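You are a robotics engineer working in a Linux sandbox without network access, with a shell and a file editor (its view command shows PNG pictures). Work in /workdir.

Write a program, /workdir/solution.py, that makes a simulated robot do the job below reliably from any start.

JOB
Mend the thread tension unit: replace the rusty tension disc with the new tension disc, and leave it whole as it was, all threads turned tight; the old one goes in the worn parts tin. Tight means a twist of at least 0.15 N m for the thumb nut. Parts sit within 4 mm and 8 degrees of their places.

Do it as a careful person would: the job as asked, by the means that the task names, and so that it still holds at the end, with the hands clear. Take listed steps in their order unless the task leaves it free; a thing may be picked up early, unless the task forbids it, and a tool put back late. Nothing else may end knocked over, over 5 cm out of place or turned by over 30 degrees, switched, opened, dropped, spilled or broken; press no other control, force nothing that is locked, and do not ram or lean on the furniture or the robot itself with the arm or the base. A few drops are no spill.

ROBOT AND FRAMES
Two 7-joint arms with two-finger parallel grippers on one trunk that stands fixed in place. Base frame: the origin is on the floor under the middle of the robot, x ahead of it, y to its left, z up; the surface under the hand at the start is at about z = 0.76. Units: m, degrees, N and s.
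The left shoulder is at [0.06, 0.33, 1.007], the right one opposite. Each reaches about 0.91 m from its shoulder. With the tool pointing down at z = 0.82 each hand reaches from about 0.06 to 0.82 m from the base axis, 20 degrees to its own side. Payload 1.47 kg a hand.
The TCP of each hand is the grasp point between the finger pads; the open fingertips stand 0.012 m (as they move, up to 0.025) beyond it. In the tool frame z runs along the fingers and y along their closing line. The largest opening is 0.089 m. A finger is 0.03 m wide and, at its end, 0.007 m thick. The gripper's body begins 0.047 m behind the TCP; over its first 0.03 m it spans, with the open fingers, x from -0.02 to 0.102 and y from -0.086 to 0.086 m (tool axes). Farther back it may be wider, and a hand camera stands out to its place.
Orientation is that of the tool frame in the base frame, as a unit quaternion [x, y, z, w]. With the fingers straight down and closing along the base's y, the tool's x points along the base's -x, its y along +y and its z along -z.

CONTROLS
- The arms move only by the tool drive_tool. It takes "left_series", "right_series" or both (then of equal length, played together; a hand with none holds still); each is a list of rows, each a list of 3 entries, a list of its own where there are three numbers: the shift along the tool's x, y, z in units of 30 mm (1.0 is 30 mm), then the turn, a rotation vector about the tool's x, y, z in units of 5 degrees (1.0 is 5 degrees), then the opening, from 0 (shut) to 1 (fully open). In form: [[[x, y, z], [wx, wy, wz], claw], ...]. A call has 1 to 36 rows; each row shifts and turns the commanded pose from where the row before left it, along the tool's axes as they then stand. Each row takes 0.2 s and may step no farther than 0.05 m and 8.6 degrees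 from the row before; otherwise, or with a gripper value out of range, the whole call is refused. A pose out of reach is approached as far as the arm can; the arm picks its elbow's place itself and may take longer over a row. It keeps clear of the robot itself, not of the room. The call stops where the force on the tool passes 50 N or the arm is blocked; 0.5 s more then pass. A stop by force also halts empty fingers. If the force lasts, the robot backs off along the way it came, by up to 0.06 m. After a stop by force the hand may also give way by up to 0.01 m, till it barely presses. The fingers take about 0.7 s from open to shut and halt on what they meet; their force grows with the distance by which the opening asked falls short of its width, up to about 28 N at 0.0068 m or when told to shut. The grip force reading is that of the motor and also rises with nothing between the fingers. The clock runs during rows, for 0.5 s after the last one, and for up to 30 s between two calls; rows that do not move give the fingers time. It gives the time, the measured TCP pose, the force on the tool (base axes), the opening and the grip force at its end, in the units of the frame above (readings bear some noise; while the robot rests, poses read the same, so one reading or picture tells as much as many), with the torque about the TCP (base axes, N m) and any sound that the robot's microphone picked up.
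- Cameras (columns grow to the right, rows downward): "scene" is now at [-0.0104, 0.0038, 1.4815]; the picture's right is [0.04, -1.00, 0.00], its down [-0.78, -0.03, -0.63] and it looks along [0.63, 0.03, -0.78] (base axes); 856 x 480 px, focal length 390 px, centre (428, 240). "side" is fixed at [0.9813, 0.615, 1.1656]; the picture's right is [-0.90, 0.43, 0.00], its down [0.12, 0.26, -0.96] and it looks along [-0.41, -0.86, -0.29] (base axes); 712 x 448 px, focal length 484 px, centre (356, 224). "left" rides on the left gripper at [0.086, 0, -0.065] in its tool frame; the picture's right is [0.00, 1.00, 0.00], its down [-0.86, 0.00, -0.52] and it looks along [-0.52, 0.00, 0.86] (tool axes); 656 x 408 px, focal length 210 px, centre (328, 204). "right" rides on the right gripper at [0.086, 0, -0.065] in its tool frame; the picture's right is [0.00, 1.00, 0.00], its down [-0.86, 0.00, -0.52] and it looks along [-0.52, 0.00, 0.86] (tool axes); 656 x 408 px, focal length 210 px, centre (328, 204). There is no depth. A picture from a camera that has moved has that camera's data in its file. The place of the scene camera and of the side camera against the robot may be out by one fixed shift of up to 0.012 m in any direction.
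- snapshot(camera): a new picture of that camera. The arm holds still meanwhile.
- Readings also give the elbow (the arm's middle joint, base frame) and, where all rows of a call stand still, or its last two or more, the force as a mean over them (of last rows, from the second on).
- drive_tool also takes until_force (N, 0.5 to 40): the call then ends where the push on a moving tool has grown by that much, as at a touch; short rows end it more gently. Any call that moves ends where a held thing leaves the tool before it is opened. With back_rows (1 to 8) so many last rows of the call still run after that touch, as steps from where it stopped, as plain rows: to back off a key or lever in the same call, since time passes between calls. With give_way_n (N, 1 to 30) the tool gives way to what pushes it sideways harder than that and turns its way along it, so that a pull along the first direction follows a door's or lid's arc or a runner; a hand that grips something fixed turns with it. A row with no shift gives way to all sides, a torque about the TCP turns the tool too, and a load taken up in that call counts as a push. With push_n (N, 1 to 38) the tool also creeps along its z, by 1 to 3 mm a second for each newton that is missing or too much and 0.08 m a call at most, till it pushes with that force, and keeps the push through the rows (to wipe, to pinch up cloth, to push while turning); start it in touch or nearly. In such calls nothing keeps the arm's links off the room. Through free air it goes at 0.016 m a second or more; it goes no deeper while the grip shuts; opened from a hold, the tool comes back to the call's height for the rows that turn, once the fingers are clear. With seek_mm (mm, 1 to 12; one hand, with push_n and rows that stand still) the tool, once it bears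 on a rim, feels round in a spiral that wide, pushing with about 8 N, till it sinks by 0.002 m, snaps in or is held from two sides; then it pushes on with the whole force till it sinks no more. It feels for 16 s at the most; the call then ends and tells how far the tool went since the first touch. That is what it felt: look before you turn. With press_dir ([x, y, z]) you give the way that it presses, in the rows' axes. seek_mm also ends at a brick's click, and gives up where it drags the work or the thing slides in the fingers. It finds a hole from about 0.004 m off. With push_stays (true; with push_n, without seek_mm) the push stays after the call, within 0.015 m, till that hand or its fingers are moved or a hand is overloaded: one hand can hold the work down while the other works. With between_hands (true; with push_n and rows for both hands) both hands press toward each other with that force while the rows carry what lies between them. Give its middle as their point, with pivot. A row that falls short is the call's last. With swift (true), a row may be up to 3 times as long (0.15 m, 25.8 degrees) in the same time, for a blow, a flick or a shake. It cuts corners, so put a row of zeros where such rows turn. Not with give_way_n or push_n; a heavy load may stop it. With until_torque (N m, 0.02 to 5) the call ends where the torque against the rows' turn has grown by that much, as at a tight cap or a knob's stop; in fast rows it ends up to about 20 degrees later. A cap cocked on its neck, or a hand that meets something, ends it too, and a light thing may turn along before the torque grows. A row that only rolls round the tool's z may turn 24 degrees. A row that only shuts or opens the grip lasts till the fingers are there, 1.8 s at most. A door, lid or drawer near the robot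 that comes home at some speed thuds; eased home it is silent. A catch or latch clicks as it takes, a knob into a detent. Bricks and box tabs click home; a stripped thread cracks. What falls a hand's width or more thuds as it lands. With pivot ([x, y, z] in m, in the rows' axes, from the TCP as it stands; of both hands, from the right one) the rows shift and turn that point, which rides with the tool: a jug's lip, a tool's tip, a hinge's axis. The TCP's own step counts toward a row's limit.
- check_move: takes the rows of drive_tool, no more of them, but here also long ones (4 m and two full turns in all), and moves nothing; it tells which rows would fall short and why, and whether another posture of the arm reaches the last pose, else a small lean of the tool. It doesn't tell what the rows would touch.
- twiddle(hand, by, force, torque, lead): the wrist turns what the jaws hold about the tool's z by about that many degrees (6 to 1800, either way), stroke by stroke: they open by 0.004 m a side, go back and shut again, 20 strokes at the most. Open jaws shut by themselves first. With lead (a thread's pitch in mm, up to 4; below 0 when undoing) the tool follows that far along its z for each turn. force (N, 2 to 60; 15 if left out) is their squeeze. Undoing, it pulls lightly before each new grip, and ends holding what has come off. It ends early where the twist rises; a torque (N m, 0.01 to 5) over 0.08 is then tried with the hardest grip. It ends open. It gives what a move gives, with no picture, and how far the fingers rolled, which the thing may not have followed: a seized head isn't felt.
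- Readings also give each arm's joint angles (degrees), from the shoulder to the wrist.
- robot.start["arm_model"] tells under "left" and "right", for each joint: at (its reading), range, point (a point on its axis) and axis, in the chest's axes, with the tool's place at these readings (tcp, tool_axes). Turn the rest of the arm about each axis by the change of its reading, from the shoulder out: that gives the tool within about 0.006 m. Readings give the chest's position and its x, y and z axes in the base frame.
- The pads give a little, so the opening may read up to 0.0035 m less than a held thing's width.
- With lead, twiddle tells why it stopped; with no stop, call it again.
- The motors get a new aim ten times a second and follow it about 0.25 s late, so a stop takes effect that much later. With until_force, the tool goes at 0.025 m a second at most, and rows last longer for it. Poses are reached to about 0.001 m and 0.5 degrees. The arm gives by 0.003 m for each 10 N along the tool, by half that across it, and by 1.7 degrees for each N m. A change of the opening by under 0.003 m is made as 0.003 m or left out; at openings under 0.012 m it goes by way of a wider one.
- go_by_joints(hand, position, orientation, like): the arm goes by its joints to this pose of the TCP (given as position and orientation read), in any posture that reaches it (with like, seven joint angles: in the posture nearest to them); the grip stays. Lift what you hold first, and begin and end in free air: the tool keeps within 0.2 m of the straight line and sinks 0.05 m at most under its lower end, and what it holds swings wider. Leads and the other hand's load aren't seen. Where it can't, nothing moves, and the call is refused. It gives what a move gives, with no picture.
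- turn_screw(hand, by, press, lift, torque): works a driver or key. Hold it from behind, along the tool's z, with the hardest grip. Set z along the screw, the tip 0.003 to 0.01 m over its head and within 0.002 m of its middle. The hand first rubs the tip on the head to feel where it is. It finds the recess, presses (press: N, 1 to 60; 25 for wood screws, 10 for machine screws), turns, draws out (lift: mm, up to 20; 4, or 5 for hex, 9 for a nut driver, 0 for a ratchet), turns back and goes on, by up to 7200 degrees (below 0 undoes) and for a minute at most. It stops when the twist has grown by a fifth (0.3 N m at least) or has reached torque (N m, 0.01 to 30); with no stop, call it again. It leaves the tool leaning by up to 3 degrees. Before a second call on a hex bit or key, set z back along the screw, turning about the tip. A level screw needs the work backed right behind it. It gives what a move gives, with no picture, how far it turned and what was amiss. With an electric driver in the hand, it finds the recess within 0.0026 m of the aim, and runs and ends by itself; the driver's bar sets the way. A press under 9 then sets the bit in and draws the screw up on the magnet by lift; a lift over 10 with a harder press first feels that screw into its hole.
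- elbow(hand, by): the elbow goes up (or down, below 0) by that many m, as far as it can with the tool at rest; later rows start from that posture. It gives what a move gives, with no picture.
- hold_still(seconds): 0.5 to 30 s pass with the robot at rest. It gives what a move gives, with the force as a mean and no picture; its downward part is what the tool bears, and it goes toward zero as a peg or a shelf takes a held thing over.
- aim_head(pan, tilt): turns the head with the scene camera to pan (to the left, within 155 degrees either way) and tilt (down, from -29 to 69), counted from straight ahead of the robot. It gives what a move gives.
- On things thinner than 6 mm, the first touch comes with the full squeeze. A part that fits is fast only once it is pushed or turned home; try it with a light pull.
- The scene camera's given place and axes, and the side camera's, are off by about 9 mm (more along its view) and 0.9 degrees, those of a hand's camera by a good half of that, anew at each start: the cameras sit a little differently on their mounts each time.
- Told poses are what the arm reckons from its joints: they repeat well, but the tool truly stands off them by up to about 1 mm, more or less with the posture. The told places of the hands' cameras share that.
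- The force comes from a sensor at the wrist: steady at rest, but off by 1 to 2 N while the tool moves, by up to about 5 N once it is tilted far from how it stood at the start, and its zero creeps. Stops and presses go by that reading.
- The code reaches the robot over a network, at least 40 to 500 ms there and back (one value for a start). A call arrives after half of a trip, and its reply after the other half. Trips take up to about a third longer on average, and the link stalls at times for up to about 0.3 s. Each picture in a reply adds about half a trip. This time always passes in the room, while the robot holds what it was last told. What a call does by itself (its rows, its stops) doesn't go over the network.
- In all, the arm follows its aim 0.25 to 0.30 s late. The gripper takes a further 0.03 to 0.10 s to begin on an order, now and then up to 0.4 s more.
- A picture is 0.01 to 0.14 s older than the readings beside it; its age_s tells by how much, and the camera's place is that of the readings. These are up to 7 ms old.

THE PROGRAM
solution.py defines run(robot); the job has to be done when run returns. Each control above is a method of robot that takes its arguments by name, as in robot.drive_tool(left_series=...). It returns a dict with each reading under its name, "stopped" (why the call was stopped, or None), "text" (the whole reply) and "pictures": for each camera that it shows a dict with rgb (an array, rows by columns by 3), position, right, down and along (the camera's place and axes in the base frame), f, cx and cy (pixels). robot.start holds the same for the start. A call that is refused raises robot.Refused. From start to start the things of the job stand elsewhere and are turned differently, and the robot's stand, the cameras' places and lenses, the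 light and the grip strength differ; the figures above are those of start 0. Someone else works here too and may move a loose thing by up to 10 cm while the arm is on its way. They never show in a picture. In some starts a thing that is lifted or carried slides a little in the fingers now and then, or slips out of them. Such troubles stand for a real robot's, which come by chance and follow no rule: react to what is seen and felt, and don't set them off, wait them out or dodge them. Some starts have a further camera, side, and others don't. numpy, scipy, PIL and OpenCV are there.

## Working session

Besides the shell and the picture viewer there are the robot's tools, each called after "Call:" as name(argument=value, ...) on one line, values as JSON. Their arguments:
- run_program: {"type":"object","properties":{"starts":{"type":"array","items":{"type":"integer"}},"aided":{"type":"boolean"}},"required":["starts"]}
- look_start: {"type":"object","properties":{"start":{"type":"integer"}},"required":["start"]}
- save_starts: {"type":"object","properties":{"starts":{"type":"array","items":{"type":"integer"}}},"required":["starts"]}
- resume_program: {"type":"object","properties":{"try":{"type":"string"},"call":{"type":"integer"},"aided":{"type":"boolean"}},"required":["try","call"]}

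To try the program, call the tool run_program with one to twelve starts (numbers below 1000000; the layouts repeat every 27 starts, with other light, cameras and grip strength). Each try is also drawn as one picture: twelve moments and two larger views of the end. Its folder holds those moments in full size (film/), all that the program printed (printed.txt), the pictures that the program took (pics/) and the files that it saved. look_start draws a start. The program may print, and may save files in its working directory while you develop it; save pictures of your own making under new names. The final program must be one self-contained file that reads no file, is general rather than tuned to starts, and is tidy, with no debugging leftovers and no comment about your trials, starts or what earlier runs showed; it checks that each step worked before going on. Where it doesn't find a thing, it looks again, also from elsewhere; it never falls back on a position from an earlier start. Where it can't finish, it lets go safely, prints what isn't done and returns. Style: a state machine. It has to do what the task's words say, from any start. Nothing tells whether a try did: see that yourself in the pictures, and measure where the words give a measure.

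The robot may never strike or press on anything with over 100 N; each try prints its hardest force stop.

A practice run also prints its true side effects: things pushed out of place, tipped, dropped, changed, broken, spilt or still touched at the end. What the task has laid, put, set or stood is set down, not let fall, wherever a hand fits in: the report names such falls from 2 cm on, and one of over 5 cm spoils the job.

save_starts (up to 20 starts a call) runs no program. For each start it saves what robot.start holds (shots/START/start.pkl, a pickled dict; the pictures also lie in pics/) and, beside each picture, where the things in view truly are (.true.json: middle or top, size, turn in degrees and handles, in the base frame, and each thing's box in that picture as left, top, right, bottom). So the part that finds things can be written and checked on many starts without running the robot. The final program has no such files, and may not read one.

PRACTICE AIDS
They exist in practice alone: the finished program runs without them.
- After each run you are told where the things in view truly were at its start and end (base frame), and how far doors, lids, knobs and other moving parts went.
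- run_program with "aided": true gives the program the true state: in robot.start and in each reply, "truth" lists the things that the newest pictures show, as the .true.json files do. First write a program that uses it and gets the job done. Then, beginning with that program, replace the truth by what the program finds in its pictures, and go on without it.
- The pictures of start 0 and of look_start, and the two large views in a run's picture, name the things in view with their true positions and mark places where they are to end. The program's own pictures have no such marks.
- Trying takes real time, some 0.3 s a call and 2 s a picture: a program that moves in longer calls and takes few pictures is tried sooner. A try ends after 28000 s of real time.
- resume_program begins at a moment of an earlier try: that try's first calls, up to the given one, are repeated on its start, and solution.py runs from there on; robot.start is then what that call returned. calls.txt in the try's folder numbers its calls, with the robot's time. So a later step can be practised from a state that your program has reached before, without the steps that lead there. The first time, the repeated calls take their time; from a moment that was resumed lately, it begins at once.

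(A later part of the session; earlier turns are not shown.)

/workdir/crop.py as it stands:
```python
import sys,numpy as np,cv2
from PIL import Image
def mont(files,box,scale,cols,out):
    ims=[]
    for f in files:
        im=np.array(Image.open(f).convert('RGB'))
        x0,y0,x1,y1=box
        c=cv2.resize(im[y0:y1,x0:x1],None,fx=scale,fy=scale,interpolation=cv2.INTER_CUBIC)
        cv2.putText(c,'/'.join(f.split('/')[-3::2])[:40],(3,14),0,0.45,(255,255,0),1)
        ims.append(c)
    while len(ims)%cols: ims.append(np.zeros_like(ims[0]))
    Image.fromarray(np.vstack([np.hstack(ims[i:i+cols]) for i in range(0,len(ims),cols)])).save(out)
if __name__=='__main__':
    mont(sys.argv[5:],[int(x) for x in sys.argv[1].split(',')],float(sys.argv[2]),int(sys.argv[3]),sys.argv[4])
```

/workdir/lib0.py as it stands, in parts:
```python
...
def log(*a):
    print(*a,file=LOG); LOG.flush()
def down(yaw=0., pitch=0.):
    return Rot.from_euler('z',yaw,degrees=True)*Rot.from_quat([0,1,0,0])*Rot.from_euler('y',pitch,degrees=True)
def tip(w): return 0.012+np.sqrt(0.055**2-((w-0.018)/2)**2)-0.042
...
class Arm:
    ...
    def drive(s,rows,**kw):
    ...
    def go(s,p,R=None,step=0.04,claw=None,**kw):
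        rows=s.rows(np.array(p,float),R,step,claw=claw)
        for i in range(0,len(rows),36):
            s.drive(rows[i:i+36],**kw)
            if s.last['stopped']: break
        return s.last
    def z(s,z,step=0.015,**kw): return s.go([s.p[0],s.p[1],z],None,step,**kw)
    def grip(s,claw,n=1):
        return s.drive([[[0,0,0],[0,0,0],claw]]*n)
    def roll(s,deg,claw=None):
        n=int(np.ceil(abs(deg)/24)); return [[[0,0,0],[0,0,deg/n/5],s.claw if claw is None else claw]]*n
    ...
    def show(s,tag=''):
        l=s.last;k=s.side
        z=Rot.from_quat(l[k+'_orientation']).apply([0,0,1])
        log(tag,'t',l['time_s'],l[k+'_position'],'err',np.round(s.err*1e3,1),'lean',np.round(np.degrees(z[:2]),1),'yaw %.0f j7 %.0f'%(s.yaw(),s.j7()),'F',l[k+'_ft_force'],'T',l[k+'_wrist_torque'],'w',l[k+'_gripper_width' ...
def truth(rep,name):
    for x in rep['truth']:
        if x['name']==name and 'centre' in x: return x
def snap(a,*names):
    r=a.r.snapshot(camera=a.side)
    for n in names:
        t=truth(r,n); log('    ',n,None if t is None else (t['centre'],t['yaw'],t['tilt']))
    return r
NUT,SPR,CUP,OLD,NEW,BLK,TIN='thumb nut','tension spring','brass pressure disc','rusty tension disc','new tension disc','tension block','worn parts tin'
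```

```bash
cd /workdir; d=$(ls -d runs/* | tail -1); echo $d; cat $d/log.txt | sed 's/stopped in row.*as was asked.*/TOUCH/' | cut -c1-420
```

```text
runs/007_start0
     brass pressure disc ([0.588, -0.108, 0.803], -106.0, 0)
     tension spring ([0.588, -0.108, 0.812], -106.0, 0)
cup t 94.8 [0.5888, -0.1081, 0.8263] err [ 0.4 -0.1  0.2] lean [ 0.1 -0.1] yaw 0 j7 -120 F [-0.3, -0.4, 2.2] T [-0.07, -0.01, 0.01] w 0.0307 27.7 []
lifted t 96.7 [0.5883, -0.1082, 0.8719] err [-0.1 -0.2 -0.1] lean [ 0.1 -0.1] yaw 0 j7 -121 F [0.2, 0.2, -0.6] T [-0.03, 0.03, 0.0] w 0.0307 27.6 []
     brass pressure disc ([0.588, -0.108, 0.848], -105.0, 0)
     tension spring ([0.588, -0.108, 0.858], -105.0, 0)
     rusty tension disc ([0.588, -0.108, 0.84], -105.0, 0)
cup down t 102.1 [0.4781, -0.1577, 0.7953] err [ 0.2  0.3 20.3] lean [ 0.1 -0.2] yaw 0 j7 -111 F [-0.1, -0.1, 0.7] T [-0.04, 0.02, -0.01] w 0.0307 27.3 ["TOUCH
     brass pressure disc ([0.477, -0.157, 0.772], -105.0, 0)
     tension spring ([0.477, -0.157, 0.781], -105.0, 0)
     rusty tension disc ([0.477, -0.157, 0.764], -105.0, 0)
     rusty tension disc ([0.477, -0.157, 0.764], -105.0, 0)
old t 110.6 [0.5879, -0.1086, 0.8165] err [-0.1 -0.5  0.2] lean [-0.2  0.3] yaw 0 j7 -120 F [-0.4, -1.0, 0.5] T [-0.06, 0.07, -0.05] w 0.0215 27.9 []
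lifted t 112.7 [0.5883, -0.1086, 0.8722] err [ 0.3 -0.5  0.2] lean [-0.2  0.3] yaw 0 j7 -121 F [0.1, 0.0, -10.4] T [0.01, 0.02, 0.0] w 0.0215 27.7 []
     rusty tension disc ([0.477, -0.157, 0.764], -105.0, 0)
old down t 117.6 [0.5276, 0.0537, 0.8276] err [ 3.6  3.7 52.6] lean [0.5 0.4] yaw 20 j7 -126 F [-0.3, 0.1, -7.7] T [-0.09, 0.07, 0.0] w 0.022 27.5 ["TOUCH
     rusty tension disc ([0.477, -0.157, 0.764], -105.0, 0)
new t 127.3 [0.6872, -0.0867, 0.7855] err [ 0.3  0.  -0.1] lean [0.1 0.2] yaw -60 j7 -73 F [0.0, -0.1, 0.3] T [0.02, 0.01, 0.01] w 0.0387 27.5 []
     new tension disc ([0.688, -0.086, 0.85], -167.0, 0)
     new tension disc ([0.588, -0.107, 0.85], -107.0, 1)
above 0 0 t 132.9 [0.5878, -0.1081, 0.8595] err [-0.2 -0.1 -0.5] lean [0.1 0.2] yaw -0 j7 -120 F [-0.1, 0.2, -0.3] T [-0.02, -0.01, -0.01] w 0.0387 27.5 []
   try t 134.6 [0.5879, -0.1081, 0.8448] err [-0.1 -0.1 -0.2] lean [0.1 0.2] yaw -0 j7 -120 F [0.0, 0.2, -0.2] T [-0.02, -0.01, 0.02] w 0.0387 27.8 []
above 0.001 0 t 136.6 [0.5895, -0.108, 0.8596] err [ 0.5  0.  -0.4] lean [0.1 0.2] yaw -0 j7 -121 F [-0.1, 0.2, -0.4] T [-0.01, -0.01, 0.01] w 0.0387 27.7 []
   try t 138.3 [0.5893, -0.1086, 0.8439] err [ 0.2 -0.6 -1.1] lean [0.1 0.2] yaw -0 j7 -120 F [0.0, 0.1, -0.2] T [-0.02, -0.01, 0.01] w 0.0387 27.6 []
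above -0.001 0 t 140.3 [0.587, -0.1079, 0.8601] err [0.  0.1 0.1] lean [ 0.1 -0.3] yaw 0 j7 -121 F [-0.1, 0.1, -0.2] T [-0.01, -0.02, 0.02] w 0.0387 27.7 []
   try t 142.2 [0.5871, -0.1079, 0.8444] err [ 0.1  0.1 -0.6] lean [ 0.1 -0.3] yaw 0 j7 -120 F [0.0, 0.3, -0.2] T [-0.04, 0.0, 0.02] w 0.0387 27.7 []
above 0 0.001 t 144.2 [0.5877, -0.1067, 0.8598] err [-0.3  0.3 -0.2] lean [ 0.1 -0. ] yaw -0 j7 -120 F [-0.6, 0.6, -0.2] T [-0.05, -0.07, 0.01] w 0.0387 27.7 []
   try t 145.9 [0.5875, -0.1069, 0.8444] err [-0.5  0.1 -0.6] lean [0.  0.1] yaw -0 j7 -120 F [0.0, 0.1, 0.0] T [-0.02, -0.01, 0.0] w 0.0387 28.0 []
above 0 -0.001 t 147.9 [0.5881, -0.1086, 0.8596] err [ 0.1  0.4 -0.4] lean [0.  0.2] yaw -0 j7 -121 F [0.1, 0.1, -0.2] T [-0.02, 0.0, 0.0] w 0.0387 28.0 []
   try t 149.7 [0.5882, -0.109, 0.8446] err [ 0.2 -0.1 -0.4] lean [-0.   0.1] yaw 0 j7 -121 F [-0.1, 0.3, -0.2] T [-0.05, -0.01, 0.01] w 0.0387 27.9 []
above 0.002 0 t 151.7 [0.5901, -0.108, 0.8606] err [0.1 0.  0.6] lean [-0.   0.2] yaw 0 j7 -121 F [0.0, 0.3, -0.2] T [-0.04, 0.0, 0.01] w 0.0387 27.3 []
   try t 153.6 [0.5901, -0.1086, 0.8446] err [ 0.1 -0.6 -0.4] lean [-0.   0.1] yaw 0 j7 -121 F [-0.1, 0.3, -0.2] T [-0.04, -0.02, 0.01] w 0.0387 27.3 []
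above -0.002 0 t 155.6 [0.5859, -0.1084, 0.8603] err [-0.1 -0.4  0.3] lean [-0.  -0.2] yaw -0 j7 -121 F [-0.1, 0.2, 0.1] T [-0.03, -0.03, 0.01] w 0.0387 27.6 []
   try t 157.5 [0.5859, -0.108, 0.8442] err [-0.1  0.1 -0.8] lean [-0.1 -0.1] yaw -0 j7 -120 F [-0.1, 0.4, -0.2] T [-0.06, -0.02, 0.02] w 0.0387 27.6 []
above 0 0.002 t 159.5 [0.5876, -0.1049, 0.8602] err [-0.4  1.1  0.2] lean [ 0.  -0.1] yaw 0 j7 -121 F [-0.1, 0.3, -0.2] T [-0.04, -0.02, 0.0] w 0.0387 27.8 []
   try t 161.4 [0.5879, -0.1058, 0.845] err [-0.  0. -0.] lean [-0.1 -0.1] yaw -0 j7 -120 F [0.1, 0.3, -0.1] T [-0.03, 0.02, 0.02] w 0.0387 27.8 []
above 0 -0.002 t 163.6 [0.5888, -0.1099, 0.8598] err [ 0.8  0.1 -0.2] lean [-0.  -0.1] yaw -0 j7 -121 F [0.0, 0.3, -0.2] T [-0.03, 0.0, 0.02] w 0.0387 27.7 []
   try t 165.3 [0.5884, -0.1101, 0.8442] err [ 0.3 -0.1 -0.8] lean [-0.1 -0.1] yaw -0 j7 -121 F [-0.1, 0.3, -0.1] T [-0.05, -0.01, 0.01] w 0.0387 27.8 []
   try t 169.2 [0.5899, -0.107, 0.845] err [-0.1  0.1  0. ] lean [-0.1 -0.1] yaw -0 j7 -121 F [-0.1, 0.4, -0.1] T [-0.08, 0.0, 0.01] w 0.0387 28.0 []
seek t 192.1 [0.5908, -0.1085, 0.7856] err [  0.8  -1.4 -59.4] lean [0.2 0.1] yaw -1 j7 -118 F [1.1, 1.1, 4.5] T [0.05, -0.03, -0.01] w 0.0387 27.8 ['the right tool went since the first touch: [0.0002, -0.0014, -0.0001]']
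     new tension disc ([0.591, -0.108, 0.764], -108.0, 0)
     tension block ([0.526, 0.054, 0.818], -86.0, 0)
seated t 193.8 [0.5898, -0.1096, 0.7969] err [-1.  -1.1 -3.1] lean [0.2 0.1] yaw -1 j7 -120 F [-0.3, 0.4, -0.1] T [-0.06, -0.03, 0.01] w 0.0387 28.0 []
     new tension disc ([0.59, -0.109, 0.775], -107.0, 0)
     tension block ([0.526, 0.054, 0.818], -86.0, 0)
     new tension disc ([0.588, -0.109, 0.764], -104.0, 0)
```

```bash
cd /workdir; ls runs/007_start0/pics/*right.png;  python3 crop.py 248,170,408,350 3.3 3 pics/m1.png $(ls runs/007_start0/pics/*_right.png | head -5 | tail -4 | head -3)
```

```text
runs/007_start0/pics/061_right.png
runs/007_start0/pics/064_right.png
runs/007_start0/pics/070_right.png
runs/007_start0/pics/074_right.png
runs/007_start0/pics/076_right.png
runs/007_start0/pics/080_right.png
runs/007_start0/pics/086_right.png
runs/007_start0/pics/093_right.png
runs/007_start0/pics/095_right.png
runs/007_start0/pics/132_right.png
runs/007_start0/pics/134_right.png
runs/007_start0/pics/137_right.png
```

View /workdir/pics/m1.png

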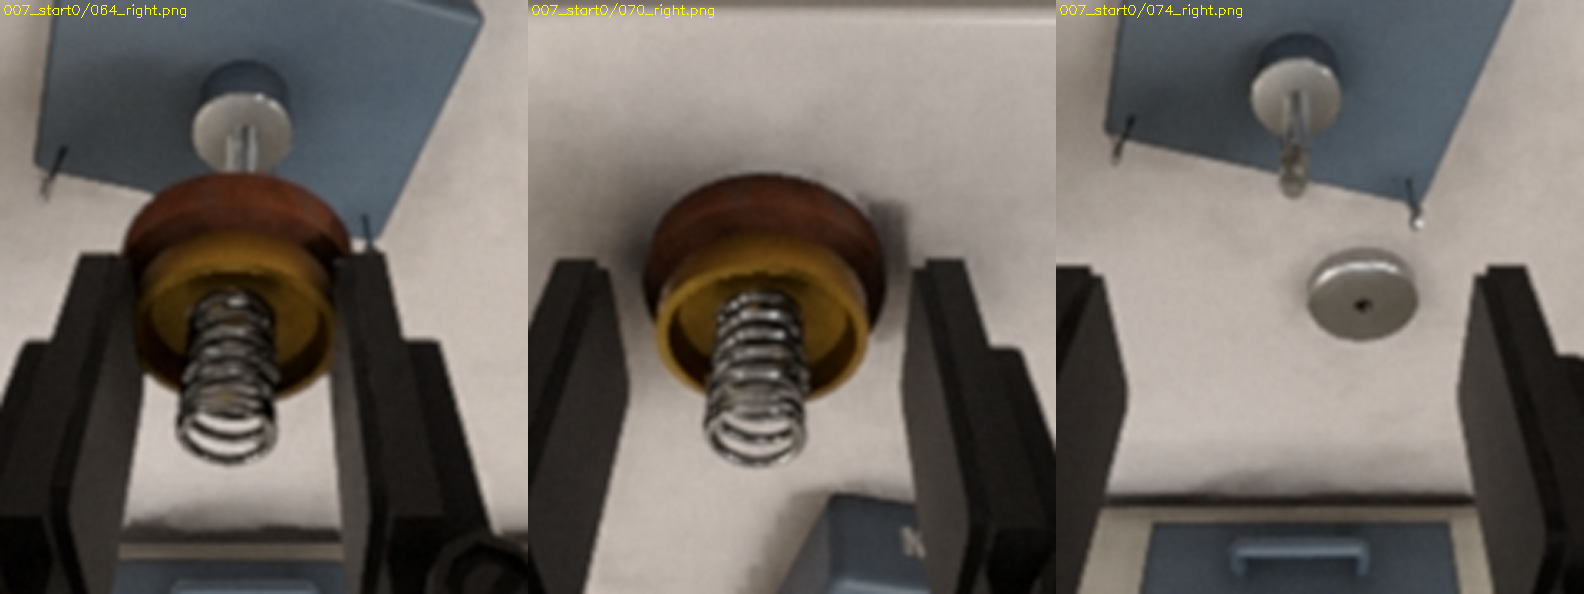

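```bash
cd /workdir; cat lib0.py > solution.py; cat >> solution.py <<'E'
def run(robot):
    b=np.array([0.588,-0.108,0]); new=np.array([0.687,-0.087,0]); tin=np.array([0.524,0.05,0])
    p1=np.array([0.5586,-0.228,0]); p2=b+[-0.11,-0.05,0]; p3=b+[-0.11,-0.12,0]
    a=Arm(robot,'right')
    a.go(b+[0,0,0.89],down(0),claw=0.3)
    a.z(0.809+tip(0.014)); snap(a,SPR); a.grip(0.1); a.show('spring')
    a.z(0.872,step=0.008); a.show('lifted'); snap(a,CUP,SPR,OLD)
    a.go(p3+[0,0,0.872],step=0.03); a.z(0.802); a.z(0.785,step=0.003,until_force=1.5); a.show('spring down')
    a.grip(0.3); snap(a,SPR); a.z(0.86); snap(a,SPR); a.z(0.89)
    a.go(b+[0,0,0.89],down(0),claw=0.5)
    a.z(0.8025+tip(0.032)); snap(a,CUP,SPR); a.grip(0); a.show('cup')
    for i in range(3):
        a.z(a.p[2]+0.003,step=0.003); a.show('up'); snap(a,CUP,OLD)
    a.z(0.872,step=0.008); a.show('lifted'); snap(a,CUP,SPR,OLD)
    a.last=robot.hold_still(seconds=3); a.show('wait'); snap(a,CUP,OLD)
E
```

```text
(no output)
```

Call:
resume_program(try="runs/006_start0", call=44, aided=true)

```text
start 0: the program ran to its end; ended at 120 s after 28 calls; force stops 0; side effects: tu cup is still touched; picture: runs/008_start0/film.png
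truly, at the start (base frame, m): tension block middle [0.588, -0.108, 0.796], turned -106.0 degrees; new tension disc middle [0.687, -0.087, 0.764], turned -167.0 degrees; brass pressure disc middle [0.588, -0.108, 0.803], turned -106.0 degrees; tension spring middle [0.588, -0.108, 0.812], turned -106.0 degrees; thumb nut middle [0.588, -0.108, 0.83], turned -106.0 degrees; rusty tension disc middle [0.588, -0.108, 0.795], turned -106.0 degrees; worn parts tin top [0.524, 0.05, 0.764], turned -59.0 degrees; worn parts tin middle [0.524, 0.05, 0.771], turned -59.0 degrees; felt offcut middle [0.638, 0.09, 0.765], turned -20.0 degrees; scrap tray middle [0.65, 0.09, 0.775], turned -90.0 degrees; felt offcut middle [0.665, 0.124, 0.765], turned -90.0 degrees; felt offcut middle [0.662, 0.056, 0.765], turned 50.0 degrees; reverse button middle [0.85, 0.017, 0.978], slid to -0.0 (shut 0.0, open 0.003); start stop button middle [0.85, 0.017, 0.942], slid to -0.0 (shut 0.0, open 0.003); stitch length dial middle [0.844, -0.249, 0.978], turned to -20.0 degrees (shut -60.0, open 60.0); bobbin cover middle [0.823, 0.01, 0.829], slid to 0.0 (shut 0.0, open 0.034)
truly, at the end (base frame, m): tension block middle [0.588, -0.108, 0.796], turned -106.0 degrees; new tension disc middle [0.687, -0.087, 0.764], turned -167.0 degrees; brass pressure disc middle [0.588, -0.107, 0.848], turned -105.0 degrees; tension spring middle [0.478, -0.228, 0.77], turned -106.0 degrees; thumb nut middle [0.559, -0.227, 0.767], turned -11.0 degrees; rusty tension disc middle [0.588, -0.108, 0.795], turned -105.0 degrees; worn parts tin top [0.524, 0.05, 0.764], turned -59.0 degrees; worn parts tin middle [0.524, 0.05, 0.771], turned -59.0 degrees; felt offcut middle [0.662, 0.056, 0.765], turned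 50.0 degrees; felt offcut middle [0.638, 0.09, 0.765], turned -20.0 degrees; scrap tray middle [0.65, 0.09, 0.775], turned -90.0 degrees; felt offcut middle [0.665, 0.124, 0.765], turned -90.0 degrees; power switch middle [0.805, -0.239, 0.796], slid to 0.0 (shut 0.0, open 0.022); bobbin cover middle [0.823, 0.01, 0.829], slid to 0.0 (shut 0.0, open 0.034); accessory drawer middle [0.842, -0.11, 0.788], slid to 0.0 (shut 0.0, open 0.065); presser foot lever middle [0.87, -0.038, 0.909], turned to -0.0 degrees (shut 0.0, open 55.0)
truly, parts that move: reverse button slides from 0 (shut) to 3 (open) mm: -0 at the start, -0 to -0 on the way, -0 at the end; start stop button slides from 0 (shut) to 3 (open) mm: -0 at the start, -0 to -0 on the way, -0 at the end; stitch length dial turns from -60 (shut) to 60 (open) degrees: -20 at the start, -20 to -20 on the way, -20 at the end; bobbin cover slides from 0 (shut) to 34 (open) mm: 0 at the start, 0 to 0 on the way, 0 at the end; power switch slides from 0 (shut) to 22 (open) mm: 0 at the start, 0 to 0 on the way, 0 at the end; stitch pattern dial turns from -60 (shut) to 60 (open) degrees: -60 at the start, -60 to -60 on the way, -60 at the end; accessory drawer slides from 0 (shut) to 65 (open) mm: 0 at the start, 0 to 0 on the way, 0 at the end; speed slider slides from 0 (shut) to 40 (open) mm: 0 at the start, 0 to 0 on the way, 0 at the end
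```

```bash
cd /workdir; d=$(ls -d runs/* | tail -1); echo $d; cat $d/log.txt | sed 's/stopped in row.*as was asked.*/TOUCH/' | cut -c1-420;  python3 crop.py 248,130,408,350 2 5 pics/m1.png $(ls $d/pics/*_right.png)
```

```text
runs/008_start0
     tension spring ([0.588, -0.108, 0.812], -106.0, 0)
spring t 93.2 [0.5881, -0.1079, 0.8339] err [ 0.1 -0.  -0.1] lean [ 0.1 -0.1] yaw 0 j7 -120 F [0.1, 0.2, 0.3] T [-0.03, 0.02, 0.02] w 0.0135 17.6 []
lifted t 94.9 [0.5881, -0.1082, 0.8721] err [ 0.  -0.3  0.1] lean [ 0.1 -0.1] yaw 0 j7 -121 F [0.1, 0.1, -0.1] T [0.0, 0.01, 0.0] w 0.0135 18.0 []
     brass pressure disc ([0.588, -0.108, 0.803], -106.0, 0)
     tension spring ([0.588, -0.108, 0.85], -106.0, 0)
     rusty tension disc ([0.588, -0.108, 0.795], -106.0, 0)
spring down t 100.5 [0.4779, -0.2286, 0.792] err [ 0.  -0.7  7. ] lean [0. 0.] yaw 0 j7 -118 F [0.0, 0.2, 0.5] T [-0.01, -0.01, 0.01] w 0.0135 18.0 ["TOUCH
     tension spring ([0.478, -0.228, 0.77], -106.0, 0)
     tension spring ([0.478, -0.228, 0.77], -106.0, 0)
     brass pressure disc ([0.588, -0.108, 0.803], -106.0, 0)
     tension spring ([0.478, -0.228, 0.77], -106.0, 0)
cup t 110.2 [0.5879, -0.1081, 0.8273] err [-0.2 -0.2  0.3] lean [ 0.1 -0. ] yaw -0 j7 -119 F [0.1, -0.2, 0.0] T [-0.01, 0.02, 0.01] w 0.0307 27.5 []
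up t 111.3 [0.588, -0.1081, 0.83] err [-0.1 -0.1 -0.1] lean [ 0.1 -0. ] yaw -0 j7 -119 F [0.2, 0.0, -0.5] T [0.0, 0.03, -0.01] w 0.0307 27.6 []
     brass pressure disc ([0.588, -0.107, 0.806], -105.0, 0)
     rusty tension disc ([0.588, -0.107, 0.798], -105.0, 0)
up t 112.6 [0.588, -0.1082, 0.8329] err [-0.1 -0.2 -0.2] lean [ 0.1 -0. ] yaw -0 j7 -119 F [0.1, 0.0, -0.7] T [-0.01, -0.01, 0.01] w 0.0307 27.7 []
     brass pressure disc ([0.588, -0.107, 0.809], -105.0, 0)
     rusty tension disc ([0.588, -0.107, 0.801], -105.0, 0)
up t 114.0 [0.5881, -0.1081, 0.8358] err [ 0.  -0.1 -0.2] lean [ 0.1 -0. ] yaw -0 j7 -120 F [0.1, -0.2, -0.5] T [0.03, 0.01, 0.02] w 0.0307 27.5 []
     brass pressure disc ([0.588, -0.108, 0.812], -105.0, 0)
     rusty tension disc ([0.588, -0.108, 0.804], -105.0, 0)
lifted t 116.0 [0.5882, -0.1077, 0.8723] err [0.1 0.3 0.3] lean [ 0.2 -0. ] yaw -0 j7 -121 F [0.1, 0.0, -0.2] T [-0.01, 0.02, 0.01] w 0.0307 28.0 []
     brass pressure disc ([0.588, -0.107, 0.848], -105.0, 0)
     tension spring ([0.478, -0.228, 0.77], -106.0, 0)
     rusty tension disc ([0.588, -0.108, 0.795], -105.0, 0)
wait t 119.9 [0.5879, -0.1079, 0.8721] err [0.1 0.3 0.3] lean [ 0.1 -0. ] yaw -0 j7 -121 F [0.1, 0.0, -0.3] T [-0.01, 0.02, 0.01] w 0.0307 28.1 []
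     brass pressure disc ([0.588, -0.107, 0.848], -105.0, 0)
     rusty tension disc ([0.588, -0.108, 0.795], -105.0, 0)
```

View /workdir/pics/m1.png

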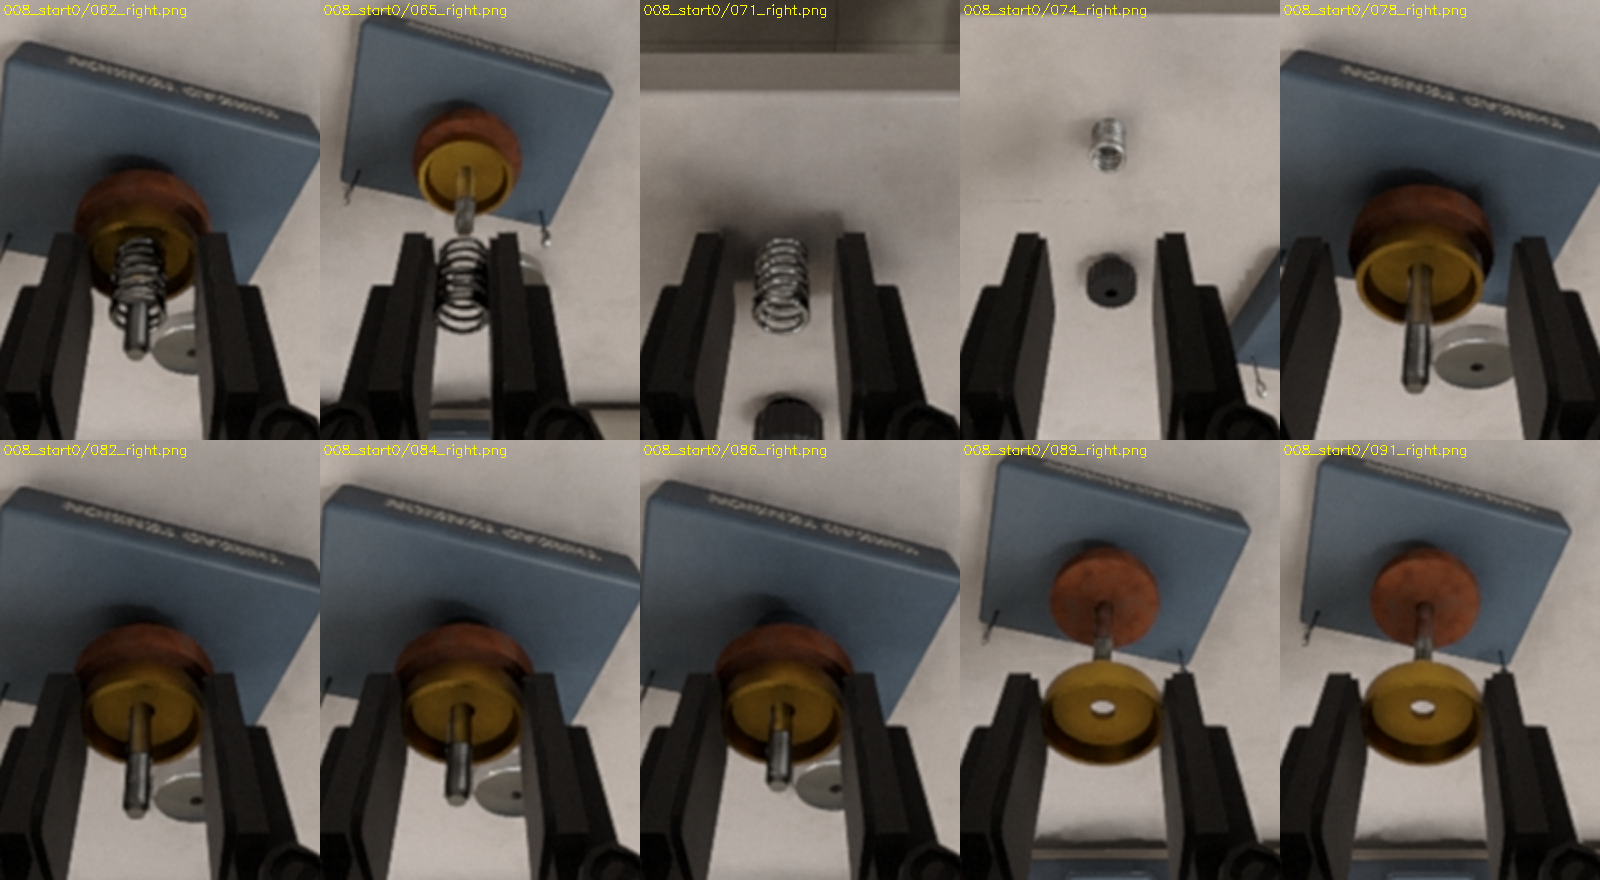

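```bash
cd /workdir; grep -n " 110.2 s" runs/008_start0/calls.txt; cat lib0.py > solution.py; cat >> solution.py <<'E'
def run(robot):
    a=Arm(robot,'right')
    z0=a.p[2]
    a.z(z0+0.006,step=0.003); a.show('up'); snap(a,CUP,OLD)
    for i in range(3):
        a.last=robot.hold_still(seconds=4); log(a.last['right_mean force']); snap(a,OLD)
    a.z(z0-0.004,step=0.003,until_force=3); a.show('down'); snap(a,CUP,OLD)
    a.drive(a.roll(40)+a.roll(-40)); a.show('twist'); snap(a,CUP,OLD)
    a.z(z0+0.006,step=0.003); a.show('up'); snap(a,CUP,OLD)
    a.z(z0-0.004,step=0.003,until_force=8); a.show('down'); snap(a,CUP,OLD)
    a.drive(a.roll(40)+a.roll(-40),push_n=10); a.show('twist'); snap(a,CUP,OLD)
    a.z(z0+0.006,step=0.003); a.show('up'); snap(a,CUP,OLD)
    a.z(z0+0.02,step=0.003); a.show('up'); snap(a,CUP,OLD)
E
```

```text
62:62 110.2 s drive_tool
```

Call:
resume_program(try="runs/008_start0", call=62, aided=true)

```text
start 0: the program ran to its end; ended at 139 s after 22 calls; force stops 0; side effects: tu cup is still touched; picture: runs/009_start0/film.png
truly, at the start (base frame, m): tension block middle [0.588, -0.108, 0.796], turned -106.0 degrees; new tension disc middle [0.687, -0.087, 0.764], turned -167.0 degrees; brass pressure disc middle [0.588, -0.108, 0.803], turned -106.0 degrees; tension spring middle [0.588, -0.108, 0.812], turned -106.0 degrees; thumb nut middle [0.588, -0.108, 0.83], turned -106.0 degrees; rusty tension disc middle [0.588, -0.108, 0.795], turned -106.0 degrees; worn parts tin top [0.524, 0.05, 0.764], turned -59.0 degrees; worn parts tin middle [0.524, 0.05, 0.771], turned -59.0 degrees; felt offcut middle [0.638, 0.09, 0.765], turned -20.0 degrees; scrap tray middle [0.65, 0.09, 0.775], turned -90.0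 degrees; felt offcut middle [0.665, 0.124, 0.765], turned -90.0 degrees; felt offcut middle [0.662, 0.056, 0.765], turned 50.0 degrees; reverse button middle [0.85, 0.017, 0.978], slid to -0.0 (shut 0.0, open 0.003); start stop button middle [0.85, 0.017, 0.942], slid to -0.0 (shut 0.0, open 0.003); stitch length dial middle [0.844, -0.249, 0.978], turned to -20.0 degrees (shut -60.0, open 60.0); bobbin cover middle [0.823, 0.01, 0.829], slid to 0.0 (shut 0.0, open 0.034)
truly, at the end (base frame, m): tension block middle [0.588, -0.108, 0.796], turned -106.0 degrees; new tension disc middle [0.687, -0.087, 0.764], turned -167.0 degrees; brass pressure disc middle [0.588, -0.108, 0.82], turned -105.0 degrees; tension spring middle [0.478, -0.228, 0.77], turned -106.0 degrees; thumb nut middle [0.559, -0.227, 0.767], turned -11.0 degrees; rusty tension disc middle [0.588, -0.108, 0.812], turned -105.0 degrees; worn parts tin top [0.524, 0.05, 0.764], turned -59.0 degrees; worn parts tin middle [0.524, 0.05, 0.771], turned -59.0 degrees; felt offcut middle [0.662, 0.056, 0.765], turned 50.0 degrees; felt offcut middle [0.638, 0.09, 0.765], turned -20.0 degrees; scrap tray middle [0.65, 0.09, 0.775], turned -90.0 degrees; felt offcut middle [0.665, 0.124, 0.765], turned -90.0 degrees; power switch middle [0.805, -0.239, 0.796], slid to 0.0 (shut 0.0, open 0.022); accessory drawer middle [0.842, -0.11, 0.788], slid to 0.0 (shut 0.0, open 0.065); bobbin cover middle [0.823, 0.01, 0.829], slid to 0.0 (shut 0.0, open 0.034); speed slider middle [0.845, -0.1, 0.983], slid to 0.0 (shut 0.0, open 0.04)
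truly, parts that move: reverse button slides from 0 (shut) to 3 (open) mm: -0 at the start, -0 to -0 on the way, -0 at the end; start stop button slides from 0 (shut) to 3 (open) mm: -0 at the start, -0 to -0 on the way, -0 at the end; stitch length dial turns from -60 (shut) to 60 (open) degrees: -20 at the start, -20 to -20 on the way, -20 at the end; bobbin cover slides from 0 (shut) to 34 (open) mm: 0 at the start, 0 to 0 on the way, 0 at the end; power switch slides from 0 (shut) to 22 (open) mm: 0 at the start, 0 to 0 on the way, 0 at the end; stitch pattern dial turns from -60 (shut) to 60 (open) degrees: -60 at the start, -60 to -60 on the way, -60 at the end; accessory drawer slides from 0 (shut) to 65 (open) mm: 0 at the start, 0 to 0 on the way, 0 at the end; speed slider slides from 0 (shut) to 40 (open) mm: 0 at the start, 0 to 0 on the way, 0 at the end
```

```bash
cd /workdir; d=$(ls -d runs/* | tail -1); echo $d; cat $d/log.txt | sed 's/stopped in row.*as was asked.*/TOUCH/' | cut -c1-420
```

```text
runs/009_start0
up t 111.5 [0.588, -0.1082, 0.8333] err [-0.1  0.   0. ] lean [ 0.1 -0. ] yaw -0 j7 -120 F [0.1, 0.1, -0.6] T [-0.02, 0.02, 0.01] w 0.0307 28.0 []
     brass pressure disc ([0.588, -0.107, 0.809], -105.0, 0)
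     rusty tension disc ([0.588, -0.107, 0.801], -105.0, 0)
[0.11, 0.06, -0.48]
     rusty tension disc ([0.588, -0.108, 0.795], -104.0, 0)
[0.1, 0.08, -0.24]
     rusty tension disc ([0.588, -0.108, 0.795], -104.0, 0)
[0.13, 0.13, -0.26]
     rusty tension disc ([0.588, -0.108, 0.795], -104.0, 0)
down t 128.1 [0.5881, -0.1081, 0.8271] err [0.  0.1 3.8] lean [ 0.1 -0. ] yaw -0 j7 -119 F [-0.1, 0.0, 0.2] T [-0.02, -0.01, 0.01] w 0.0307 28.1 ["TOUCH
     brass pressure disc ([0.588, -0.107, 0.803], -105.0, 0)
     rusty tension disc ([0.588, -0.108, 0.795], -104.0, 0)
twist t 129.8 [0.588, -0.1081, 0.8272] err [-0.1  0.   0.1] lean [-0.   0.2] yaw -0 j7 -120 F [0.1, -0.7, 0.1] T [-0.01, 0.01, 0.02] w 0.0307 27.4 []
     brass pressure disc ([0.588, -0.107, 0.803], -105.0, 0)
     rusty tension disc ([0.588, -0.108, 0.795], -104.0, 0)
up t 131.4 [0.588, -0.1083, 0.8334] err [-0.  -0.2  0.1] lean [0.  0.2] yaw -0 j7 -120 F [0.1, 0.1, -0.5] T [-0.02, 0.01, 0.0] w 0.0307 27.7 []
     brass pressure disc ([0.588, -0.108, 0.809], -105.0, 0)
     rusty tension disc ([0.588, -0.108, 0.801], -104.0, 0)
down t 133.5 [0.588, -0.1082, 0.8273] err [-0. -0.  4.] lean [0.  0.2] yaw -0 j7 -120 F [-0.1, -0.2, 0.4] T [-0.02, 0.0, 0.03] w 0.0307 27.6 ["TOUCH
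     brass pressure disc ([0.588, -0.107, 0.803], -105.0, 0)
     rusty tension disc ([0.588, -0.108, 0.795], -104.0, 0)
twist t 135.2 [0.5882, -0.1082, 0.8269] err [ 0.2  0.  -0.4] lean [0. 0.] yaw -0 j7 -120 F [-1.9, -2.5, 7.8] T [-0.02, 0.02, -0.01] w 0.0307 28.1 []
     brass pressure disc ([0.588, -0.107, 0.803], -105.0, 0)
     rusty tension disc ([0.588, -0.108, 0.795], -105.0, 0)
up t 136.8 [0.588, -0.1082, 0.8274] err [-0.2  0.  -5.9] lean [-0.1  0. ] yaw -0 j7 -120 F [0.1, 0.2, -0.5] T [-0.02, 0.02, 0.0] w 0.0307 28.0 []
     brass pressure disc ([0.588, -0.107, 0.803], -105.0, 0)
     rusty tension disc ([0.588, -0.107, 0.796], -105.0, 0)
up t 138.9 [0.588, -0.1083, 0.8443] err [-0.1 -0.1 -3. ] lean [0. 0.] yaw -0 j7 -120 F [0.0, 0.2, -0.8] T [-0.02, 0.0, 0.02] w 0.0307 28.6 []
     brass pressure disc ([0.588, -0.108, 0.82], -105.0, 0)
     rusty tension disc ([0.588, -0.108, 0.812], -105.0, 0)
```

```bash
cd /workdir; cat lib0.py > solution.py; cat >> solution.py <<'E'
def run(robot):
    a=Arm(robot,'right')
    z0=a.p[2]
    snap(a,CUP,OLD)
    def watch(tag,n=12):
        t0=a.last['time_s']; out=[]
        for i in range(n):
            z=truth(a.last,OLD)['centre'][2]; out.append((round(a.last['time_s']-t0,1),z))
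            if z<0.7965: break
            a.last=robot.hold_still(seconds=0.5)
        log(tag,out[0],out[-1],len(out),truth(a.last,CUP)['centre'],truth(a.last,OLD)['centre'])
    def back(wait=0):
        a.z(z0-0.004,step=0.004,until_force=2)
        if wait: a.last=robot.hold_still(seconds=wait)
    a.z(z0+0.008,step=0.004); watch('plain'); back()
    a.z(z0+0.008,step=0.004); watch('plain again'); back(3)
    a.z(z0+0.008,step=0.004); watch('plain after rest'); back(3)
    a.z(z0+0.012,step=0.012); watch('fast'); back(3)
    a.z(z0+0.008,step=0.004); a.drive(a.roll(48)+a.roll(-48)); watch('roll'); back(3)
    a.z(z0+0.012,step=0.004); a.drive([[[0,0,0.2],[0,0,0],0],[[0,0,-0.2],[0,0,0],0]]*2); watch('bob'); back(3)
    a.z(z0+0.008,step=0.004); a.drive([[[0.05,0,0],[0,0,0],0],[[-0.1,0,0],[0,0,0],0],[[0.05,0,0],[0,0,0],0]]); watch('side'); back(3)
    a.z(z0+0.020,step=0.004); watch('high')
E
```

```text
(no output)
```

Call:
resume_program(try="runs/008_start0", call=62, aided=true)

```text
start 0: the program ran to its end; ended at 162 s after 28 calls; force stops 0; side effects: tu cup is still touched; picture: runs/010_start0/film.png
truly, at the start (base frame, m): tension block middle [0.588, -0.108, 0.796], turned -106.0 degrees; new tension disc middle [0.687, -0.087, 0.764], turned -167.0 degrees; brass pressure disc middle [0.588, -0.108, 0.803], turned -106.0 degrees; tension spring middle [0.588, -0.108, 0.812], turned -106.0 degrees; thumb nut middle [0.588, -0.108, 0.83], turned -106.0 degrees; rusty tension disc middle [0.588, -0.108, 0.795], turned -106.0 degrees; worn parts tin top [0.524, 0.05, 0.764], turned -59.0 degrees; worn parts tin middle [0.524, 0.05, 0.771], turned -59.0 degrees; felt offcut middle [0.638, 0.09, 0.765], turned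 -20.0 degrees; scrap tray middle [0.65, 0.09, 0.775], turned -90.0 degrees; felt offcut middle [0.665, 0.124, 0.765], turned -90.0 degrees; felt offcut middle [0.662, 0.056, 0.765], turned 50.0 degrees; reverse button middle [0.85, 0.017, 0.978], slid to -0.0 (shut 0.0, open 0.003); start stop button middle [0.85, 0.017, 0.942], slid to -0.0 (shut 0.0, open 0.003); stitch length dial middle [0.844, -0.249, 0.978], turned to -20.0 degrees (shut -60.0, open 60.0); bobbin cover middle [0.823, 0.01, 0.829], slid to 0.0 (shut 0.0, open 0.034)
truly, at the end (base frame, m): tension block middle [0.588, -0.108, 0.796], turned -106.0 degrees; new tension disc middle [0.687, -0.087, 0.764], turned -167.0 degrees; brass pressure disc middle [0.588, -0.107, 0.822], turned -105.0 degrees; tension spring middle [0.478, -0.228, 0.77], turned -106.0 degrees; thumb nut middle [0.559, -0.227, 0.767], turned -11.0 degrees; rusty tension disc middle [0.588, -0.107, 0.795], turned -104.0 degrees; worn parts tin top [0.524, 0.05, 0.764], turned -59.0 degrees; worn parts tin middle [0.524, 0.05, 0.771], turned -59.0 degrees; felt offcut middle [0.662, 0.056, 0.765], turned 50.0 degrees; felt offcut middle [0.638, 0.09, 0.765], turned -20.0 degrees; scrap tray middle [0.65, 0.09, 0.775], turned -90.0 degrees; felt offcut middle [0.665, 0.124, 0.765], turned -90.0 degrees; power switch middle [0.805, -0.239, 0.796], slid to 0.0 (shut 0.0, open 0.022); accessory drawer middle [0.842, -0.11, 0.788], slid to 0.0 (shut 0.0, open 0.065); bobbin cover middle [0.823, 0.01, 0.829], slid to 0.0 (shut 0.0, open 0.034); speed slider middle [0.845, -0.1, 0.983], slid to 0.0 (shut 0.0, open 0.04)
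truly, parts that move: reverse button slides from 0 (shut) to 3 (open) mm: -0 at the start, -0 to -0 on the way, -0 at the end; start stop button slides from 0 (shut) to 3 (open) mm: -0 at the start, -0 to -0 on the way, -0 at the end; stitch length dial turns from -60 (shut) to 60 (open) degrees: -20 at the start, -20 to -20 on the way, -20 at the end; bobbin cover slides from 0 (shut) to 34 (open) mm: 0 at the start, 0 to 0 on the way, 0 at the end; power switch slides from 0 (shut) to 22 (open) mm: 0 at the start, 0 to 0 on the way, 0 at the end; accessory drawer slides from 0 (shut) to 65 (open) mm: 0 at the start, 0 to 0 on the way, 0 at the end; stitch pattern dial turns from -60 (shut) to 60 (open) degrees: -60 at the start, -60 to -60 on the way, -60 at the end; speed slider slides from 0 (shut) to 40 (open) mm: 0 at the start, 0 to 0 on the way, 0 at the end
```

```bash
cd /workdir; d=$(ls -d runs/* | tail -1); echo $d; cat $d/log.txt | sed 's/stopped in row.*as was asked.*/TOUCH/' | cut -c1-420
```

```text
runs/010_start0
     brass pressure disc ([0.588, -0.107, 0.803], -105.0, 0)
     rusty tension disc ([0.588, -0.107, 0.795], -105.0, 0)
plain (0.0, 0.803) (3.5, 0.796) 4 [0.588, -0.107, 0.811] [0.588, -0.107, 0.796]
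plain again (0.0, 0.795) (0.0, 0.795) 1 [0.588, -0.108, 0.811] [0.588, -0.107, 0.795]
plain after rest (0.0, 0.795) (0.0, 0.795) 1 [0.588, -0.107, 0.812] [0.588, -0.107, 0.795]
fast (0.0, 0.795) (0.0, 0.795) 1 [0.588, -0.107, 0.815] [0.588, -0.108, 0.795]
roll (0.0, 0.795) (0.0, 0.795) 1 [0.588, -0.107, 0.811] [0.588, -0.108, 0.795]
bob (0.0, 0.795) (0.0, 0.795) 1 [0.588, -0.108, 0.815] [0.588, -0.107, 0.795]
side (0.0, 0.795) (0.0, 0.795) 1 [0.588, -0.108, 0.811] [0.588, -0.107, 0.795]
high (0.0, 0.795) (0.0, 0.795) 1 [0.588, -0.107, 0.822] [0.588, -0.107, 0.795]
```

```bash
cd /workdir; tail -2 runs/008_start0/calls.txt; cat lib0.py > solution.py; cat >> solution.py <<'E'
def run(robot):
    b=np.array([0.588,-0.108,0]); new=np.array([0.687,-0.087,0]); tin=np.array([0.524,0.05,0])
    p1=np.array([0.5586,-0.228,0]); p2=b+[-0.11,-0.05,0]; p3=b+[-0.11,-0.12,0]
    a=Arm(robot,'right')
    a.go(p2+[0,0,0.872]); a.z(0.795); a.z(0.775,step=0.003,until_force=3); a.show('cup down'); zc=a.p[2]
    a.grip(0.5); snap(a,CUP); a.z(0.872)
    a.go(b+[0,0,0.872],down(0),claw=0.6); snap(a,OLD)
    a.z(0.7925+tip(0.04)); a.grip(0); a.show('old')
    a.z(0.872,step=0.008); a.show('lifted'); snap(a,OLD)
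    a.go(tin+[0,0,0.872],down(20)); a.z(0.80); a.z(0.775,step=0.003,until_force=3); a.show('old down')
    a.grip(0.54); snap(a,OLD); a.z(0.872)
    a.go(new+[0,0,0.872],down(-60),claw=0.6)
    a.z(0.7855); a.grip(0); a.show('new')
    a.z(0.872)
    a.go(b+[0,0,0.872],down(0)); snap(a,NEW)
    for dx,dy in [(0,0),(0.001,0),(-0.001,0),(0,0.001),(0,-0.001),(0.002,0),(-0.002,0),(0,0.002),(0,-0.002),(0.003,0),(0,0.003)]:
        a.go(b+[dx,dy,0.860],down(0)); 
        a.z(0.845,step=0.003,until_force=3); a.show('try %s %s'%(dx,dy))
        a.z(0.866)
    a.go(b+[0.002,0.002,0.860],down(0)); a.z(0.845,step=0.003,until_force=2); a.show('   try')
    a.drive([[[0,0,0],[0,0,0],0]]*3,push_n=5,seek_mm=4); a.show('seek'); snap(a,NEW,BLK)
    a.z(0.80,step=0.004,until_force=5); a.show('seated'); snap(a,NEW,BLK)
    a.grip(0.6); a.z(0.872); snap(a,NEW)
    a.go(p2+[0,0,0.872],down(0),claw=0.5); a.z(zc); a.grip(0); a.z(0.872); a.go(b+[0,0,0.872]); snap(a,CUP)
    a.z(0.864); a.z(0.82,step=0.004,until_force=3); a.show('cup on'); a.grip(0.5); a.z(0.872); snap(a,CUP)
    a.go(p3+[0,0,0.872],down(0),claw=0.3); a.z(0.792); a.grip(0.1); a.z(0.872); a.go(b+[0,0,0.872]); snap(a,SPR)
    a.z(0.82,step=0.004,until_force=2); a.show('spring on'); a.grip(0.3); a.z(0.872); snap(a,SPR)
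    a.go(p1+[0,0,0.872],down(0),claw=0.42); a.z(0.7865); a.grip(0); a.z(0.872); a.go(b+[0,0,0.872],down(40)); snap(a,NUT)
E
```

```text
71 119.9 s hold_still
72 120.1 s snapshot
```

Call:
resume_program(try="runs/008_start0", call=71, aided=true)

```text
start 0: the program ran to its end; ended at 250 s after 93 calls; force stops 0; side effects: tu nut is still touched; picture: runs/011_start0/film.png
truly, at the start (base frame, m): tension block middle [0.588, -0.108, 0.796], turned -106.0 degrees; new tension disc middle [0.687, -0.087, 0.764], turned -167.0 degrees; brass pressure disc middle [0.588, -0.108, 0.803], turned -106.0 degrees; tension spring middle [0.588, -0.108, 0.812], turned -106.0 degrees; thumb nut middle [0.588, -0.108, 0.83], turned -106.0 degrees; rusty tension disc middle [0.588, -0.108, 0.795], turned -106.0 degrees; worn parts tin top [0.524, 0.05, 0.764], turned -59.0 degrees; worn parts tin middle [0.524, 0.05, 0.771], turned -59.0 degrees; felt offcut middle [0.638, 0.09, 0.765], turned -20.0 degrees; scrap tray middle [0.65, 0.09, 0.775], turned -90.0 degrees; felt offcut middle [0.665, 0.124, 0.765], turned -90.0 degrees; felt offcut middle [0.662, 0.056, 0.765], turned 50.0 degrees; reverse button middle [0.85, 0.017, 0.978], slid to -0.0 (shut 0.0, open 0.003); start stop button middle [0.85, 0.017, 0.942], slid to -0.0 (shut 0.0, open 0.003); stitch length dial middle [0.844, -0.249, 0.978], turned to -20.0 degrees (shut -60.0, open 60.0); bobbin cover middle [0.823, 0.01, 0.829], slid to 0.0 (shut 0.0, open 0.034)
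truly, at the end (base frame, m): tension block middle [0.588, -0.108, 0.796], turned -106.0 degrees; new tension disc middle [0.588, -0.108, 0.795], turned -106.0 degrees; brass pressure disc middle [0.617, -0.097, 0.793], turned -33.0 degrees; tension spring middle [0.588, -0.107, 0.809], turned -106.0 degrees; thumb nut middle [0.587, -0.108, 0.853], turned 29.0 degrees; rusty tension disc middle [0.524, 0.051, 0.768], turned -85.0 degrees; worn parts tin top [0.524, 0.05, 0.764], turned -59.0 degrees; worn parts tin middle [0.524, 0.05, 0.771], turned -59.0 degrees; felt offcut middle [0.662, 0.056, 0.765], turned 50.0 degrees; felt offcut middle [0.638, 0.09, 0.765], turned -20.0 degrees; scrap tray middle [0.65, 0.09, 0.775], turned -90.0 degrees; felt offcut middle [0.665, 0.124, 0.765], turned -90.0 degrees; power switch middle [0.805, -0.239, 0.796], slid to 0.0 (shut 0.0, open 0.022); bobbin cover middle [0.823, 0.01, 0.829], slid to 0.0 (shut 0.0, open 0.034); accessory drawer middle [0.842, -0.11, 0.788], slid to 0.0 (shut 0.0, open 0.065); presser foot lever middle [0.87, -0.038, 0.909], turned to -0.0 degrees (shut 0.0, open 55.0)
truly, parts that move: reverse button slides from 0 (shut) to 3 (open) mm: -0 at the start, -0 to -0 on the way, -0 at the end; start stop button slides from 0 (shut) to 3 (open) mm: -0 at the start, -0 to -0 on the way, -0 at the end; stitch length dial turns from -60 (shut) to 60 (open) degrees: -20 at the start, -20 to -20 on the way, -20 at the end; bobbin cover slides from 0 (shut) to 34 (open) mm: 0 at the start, 0 to 0 on the way, 0 at the end; power switch slides from 0 (shut) to 22 (open) mm: 0 at the start, 0 to 0 on the way, 0 at the end; accessory drawer slides from 0 (shut) to 65 (open) mm: 0 at the start, 0 to 0 on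 the way, 0 at the end; stitch pattern dial turns from -60 (shut) to 60 (open) degrees: -60 at the start, -60 to -60 on the way, -60 at the end; speed slider slides from 0 (shut) to 40 (open) mm: 0 at the start, 0 to 0 on the way, 0 at the end
```

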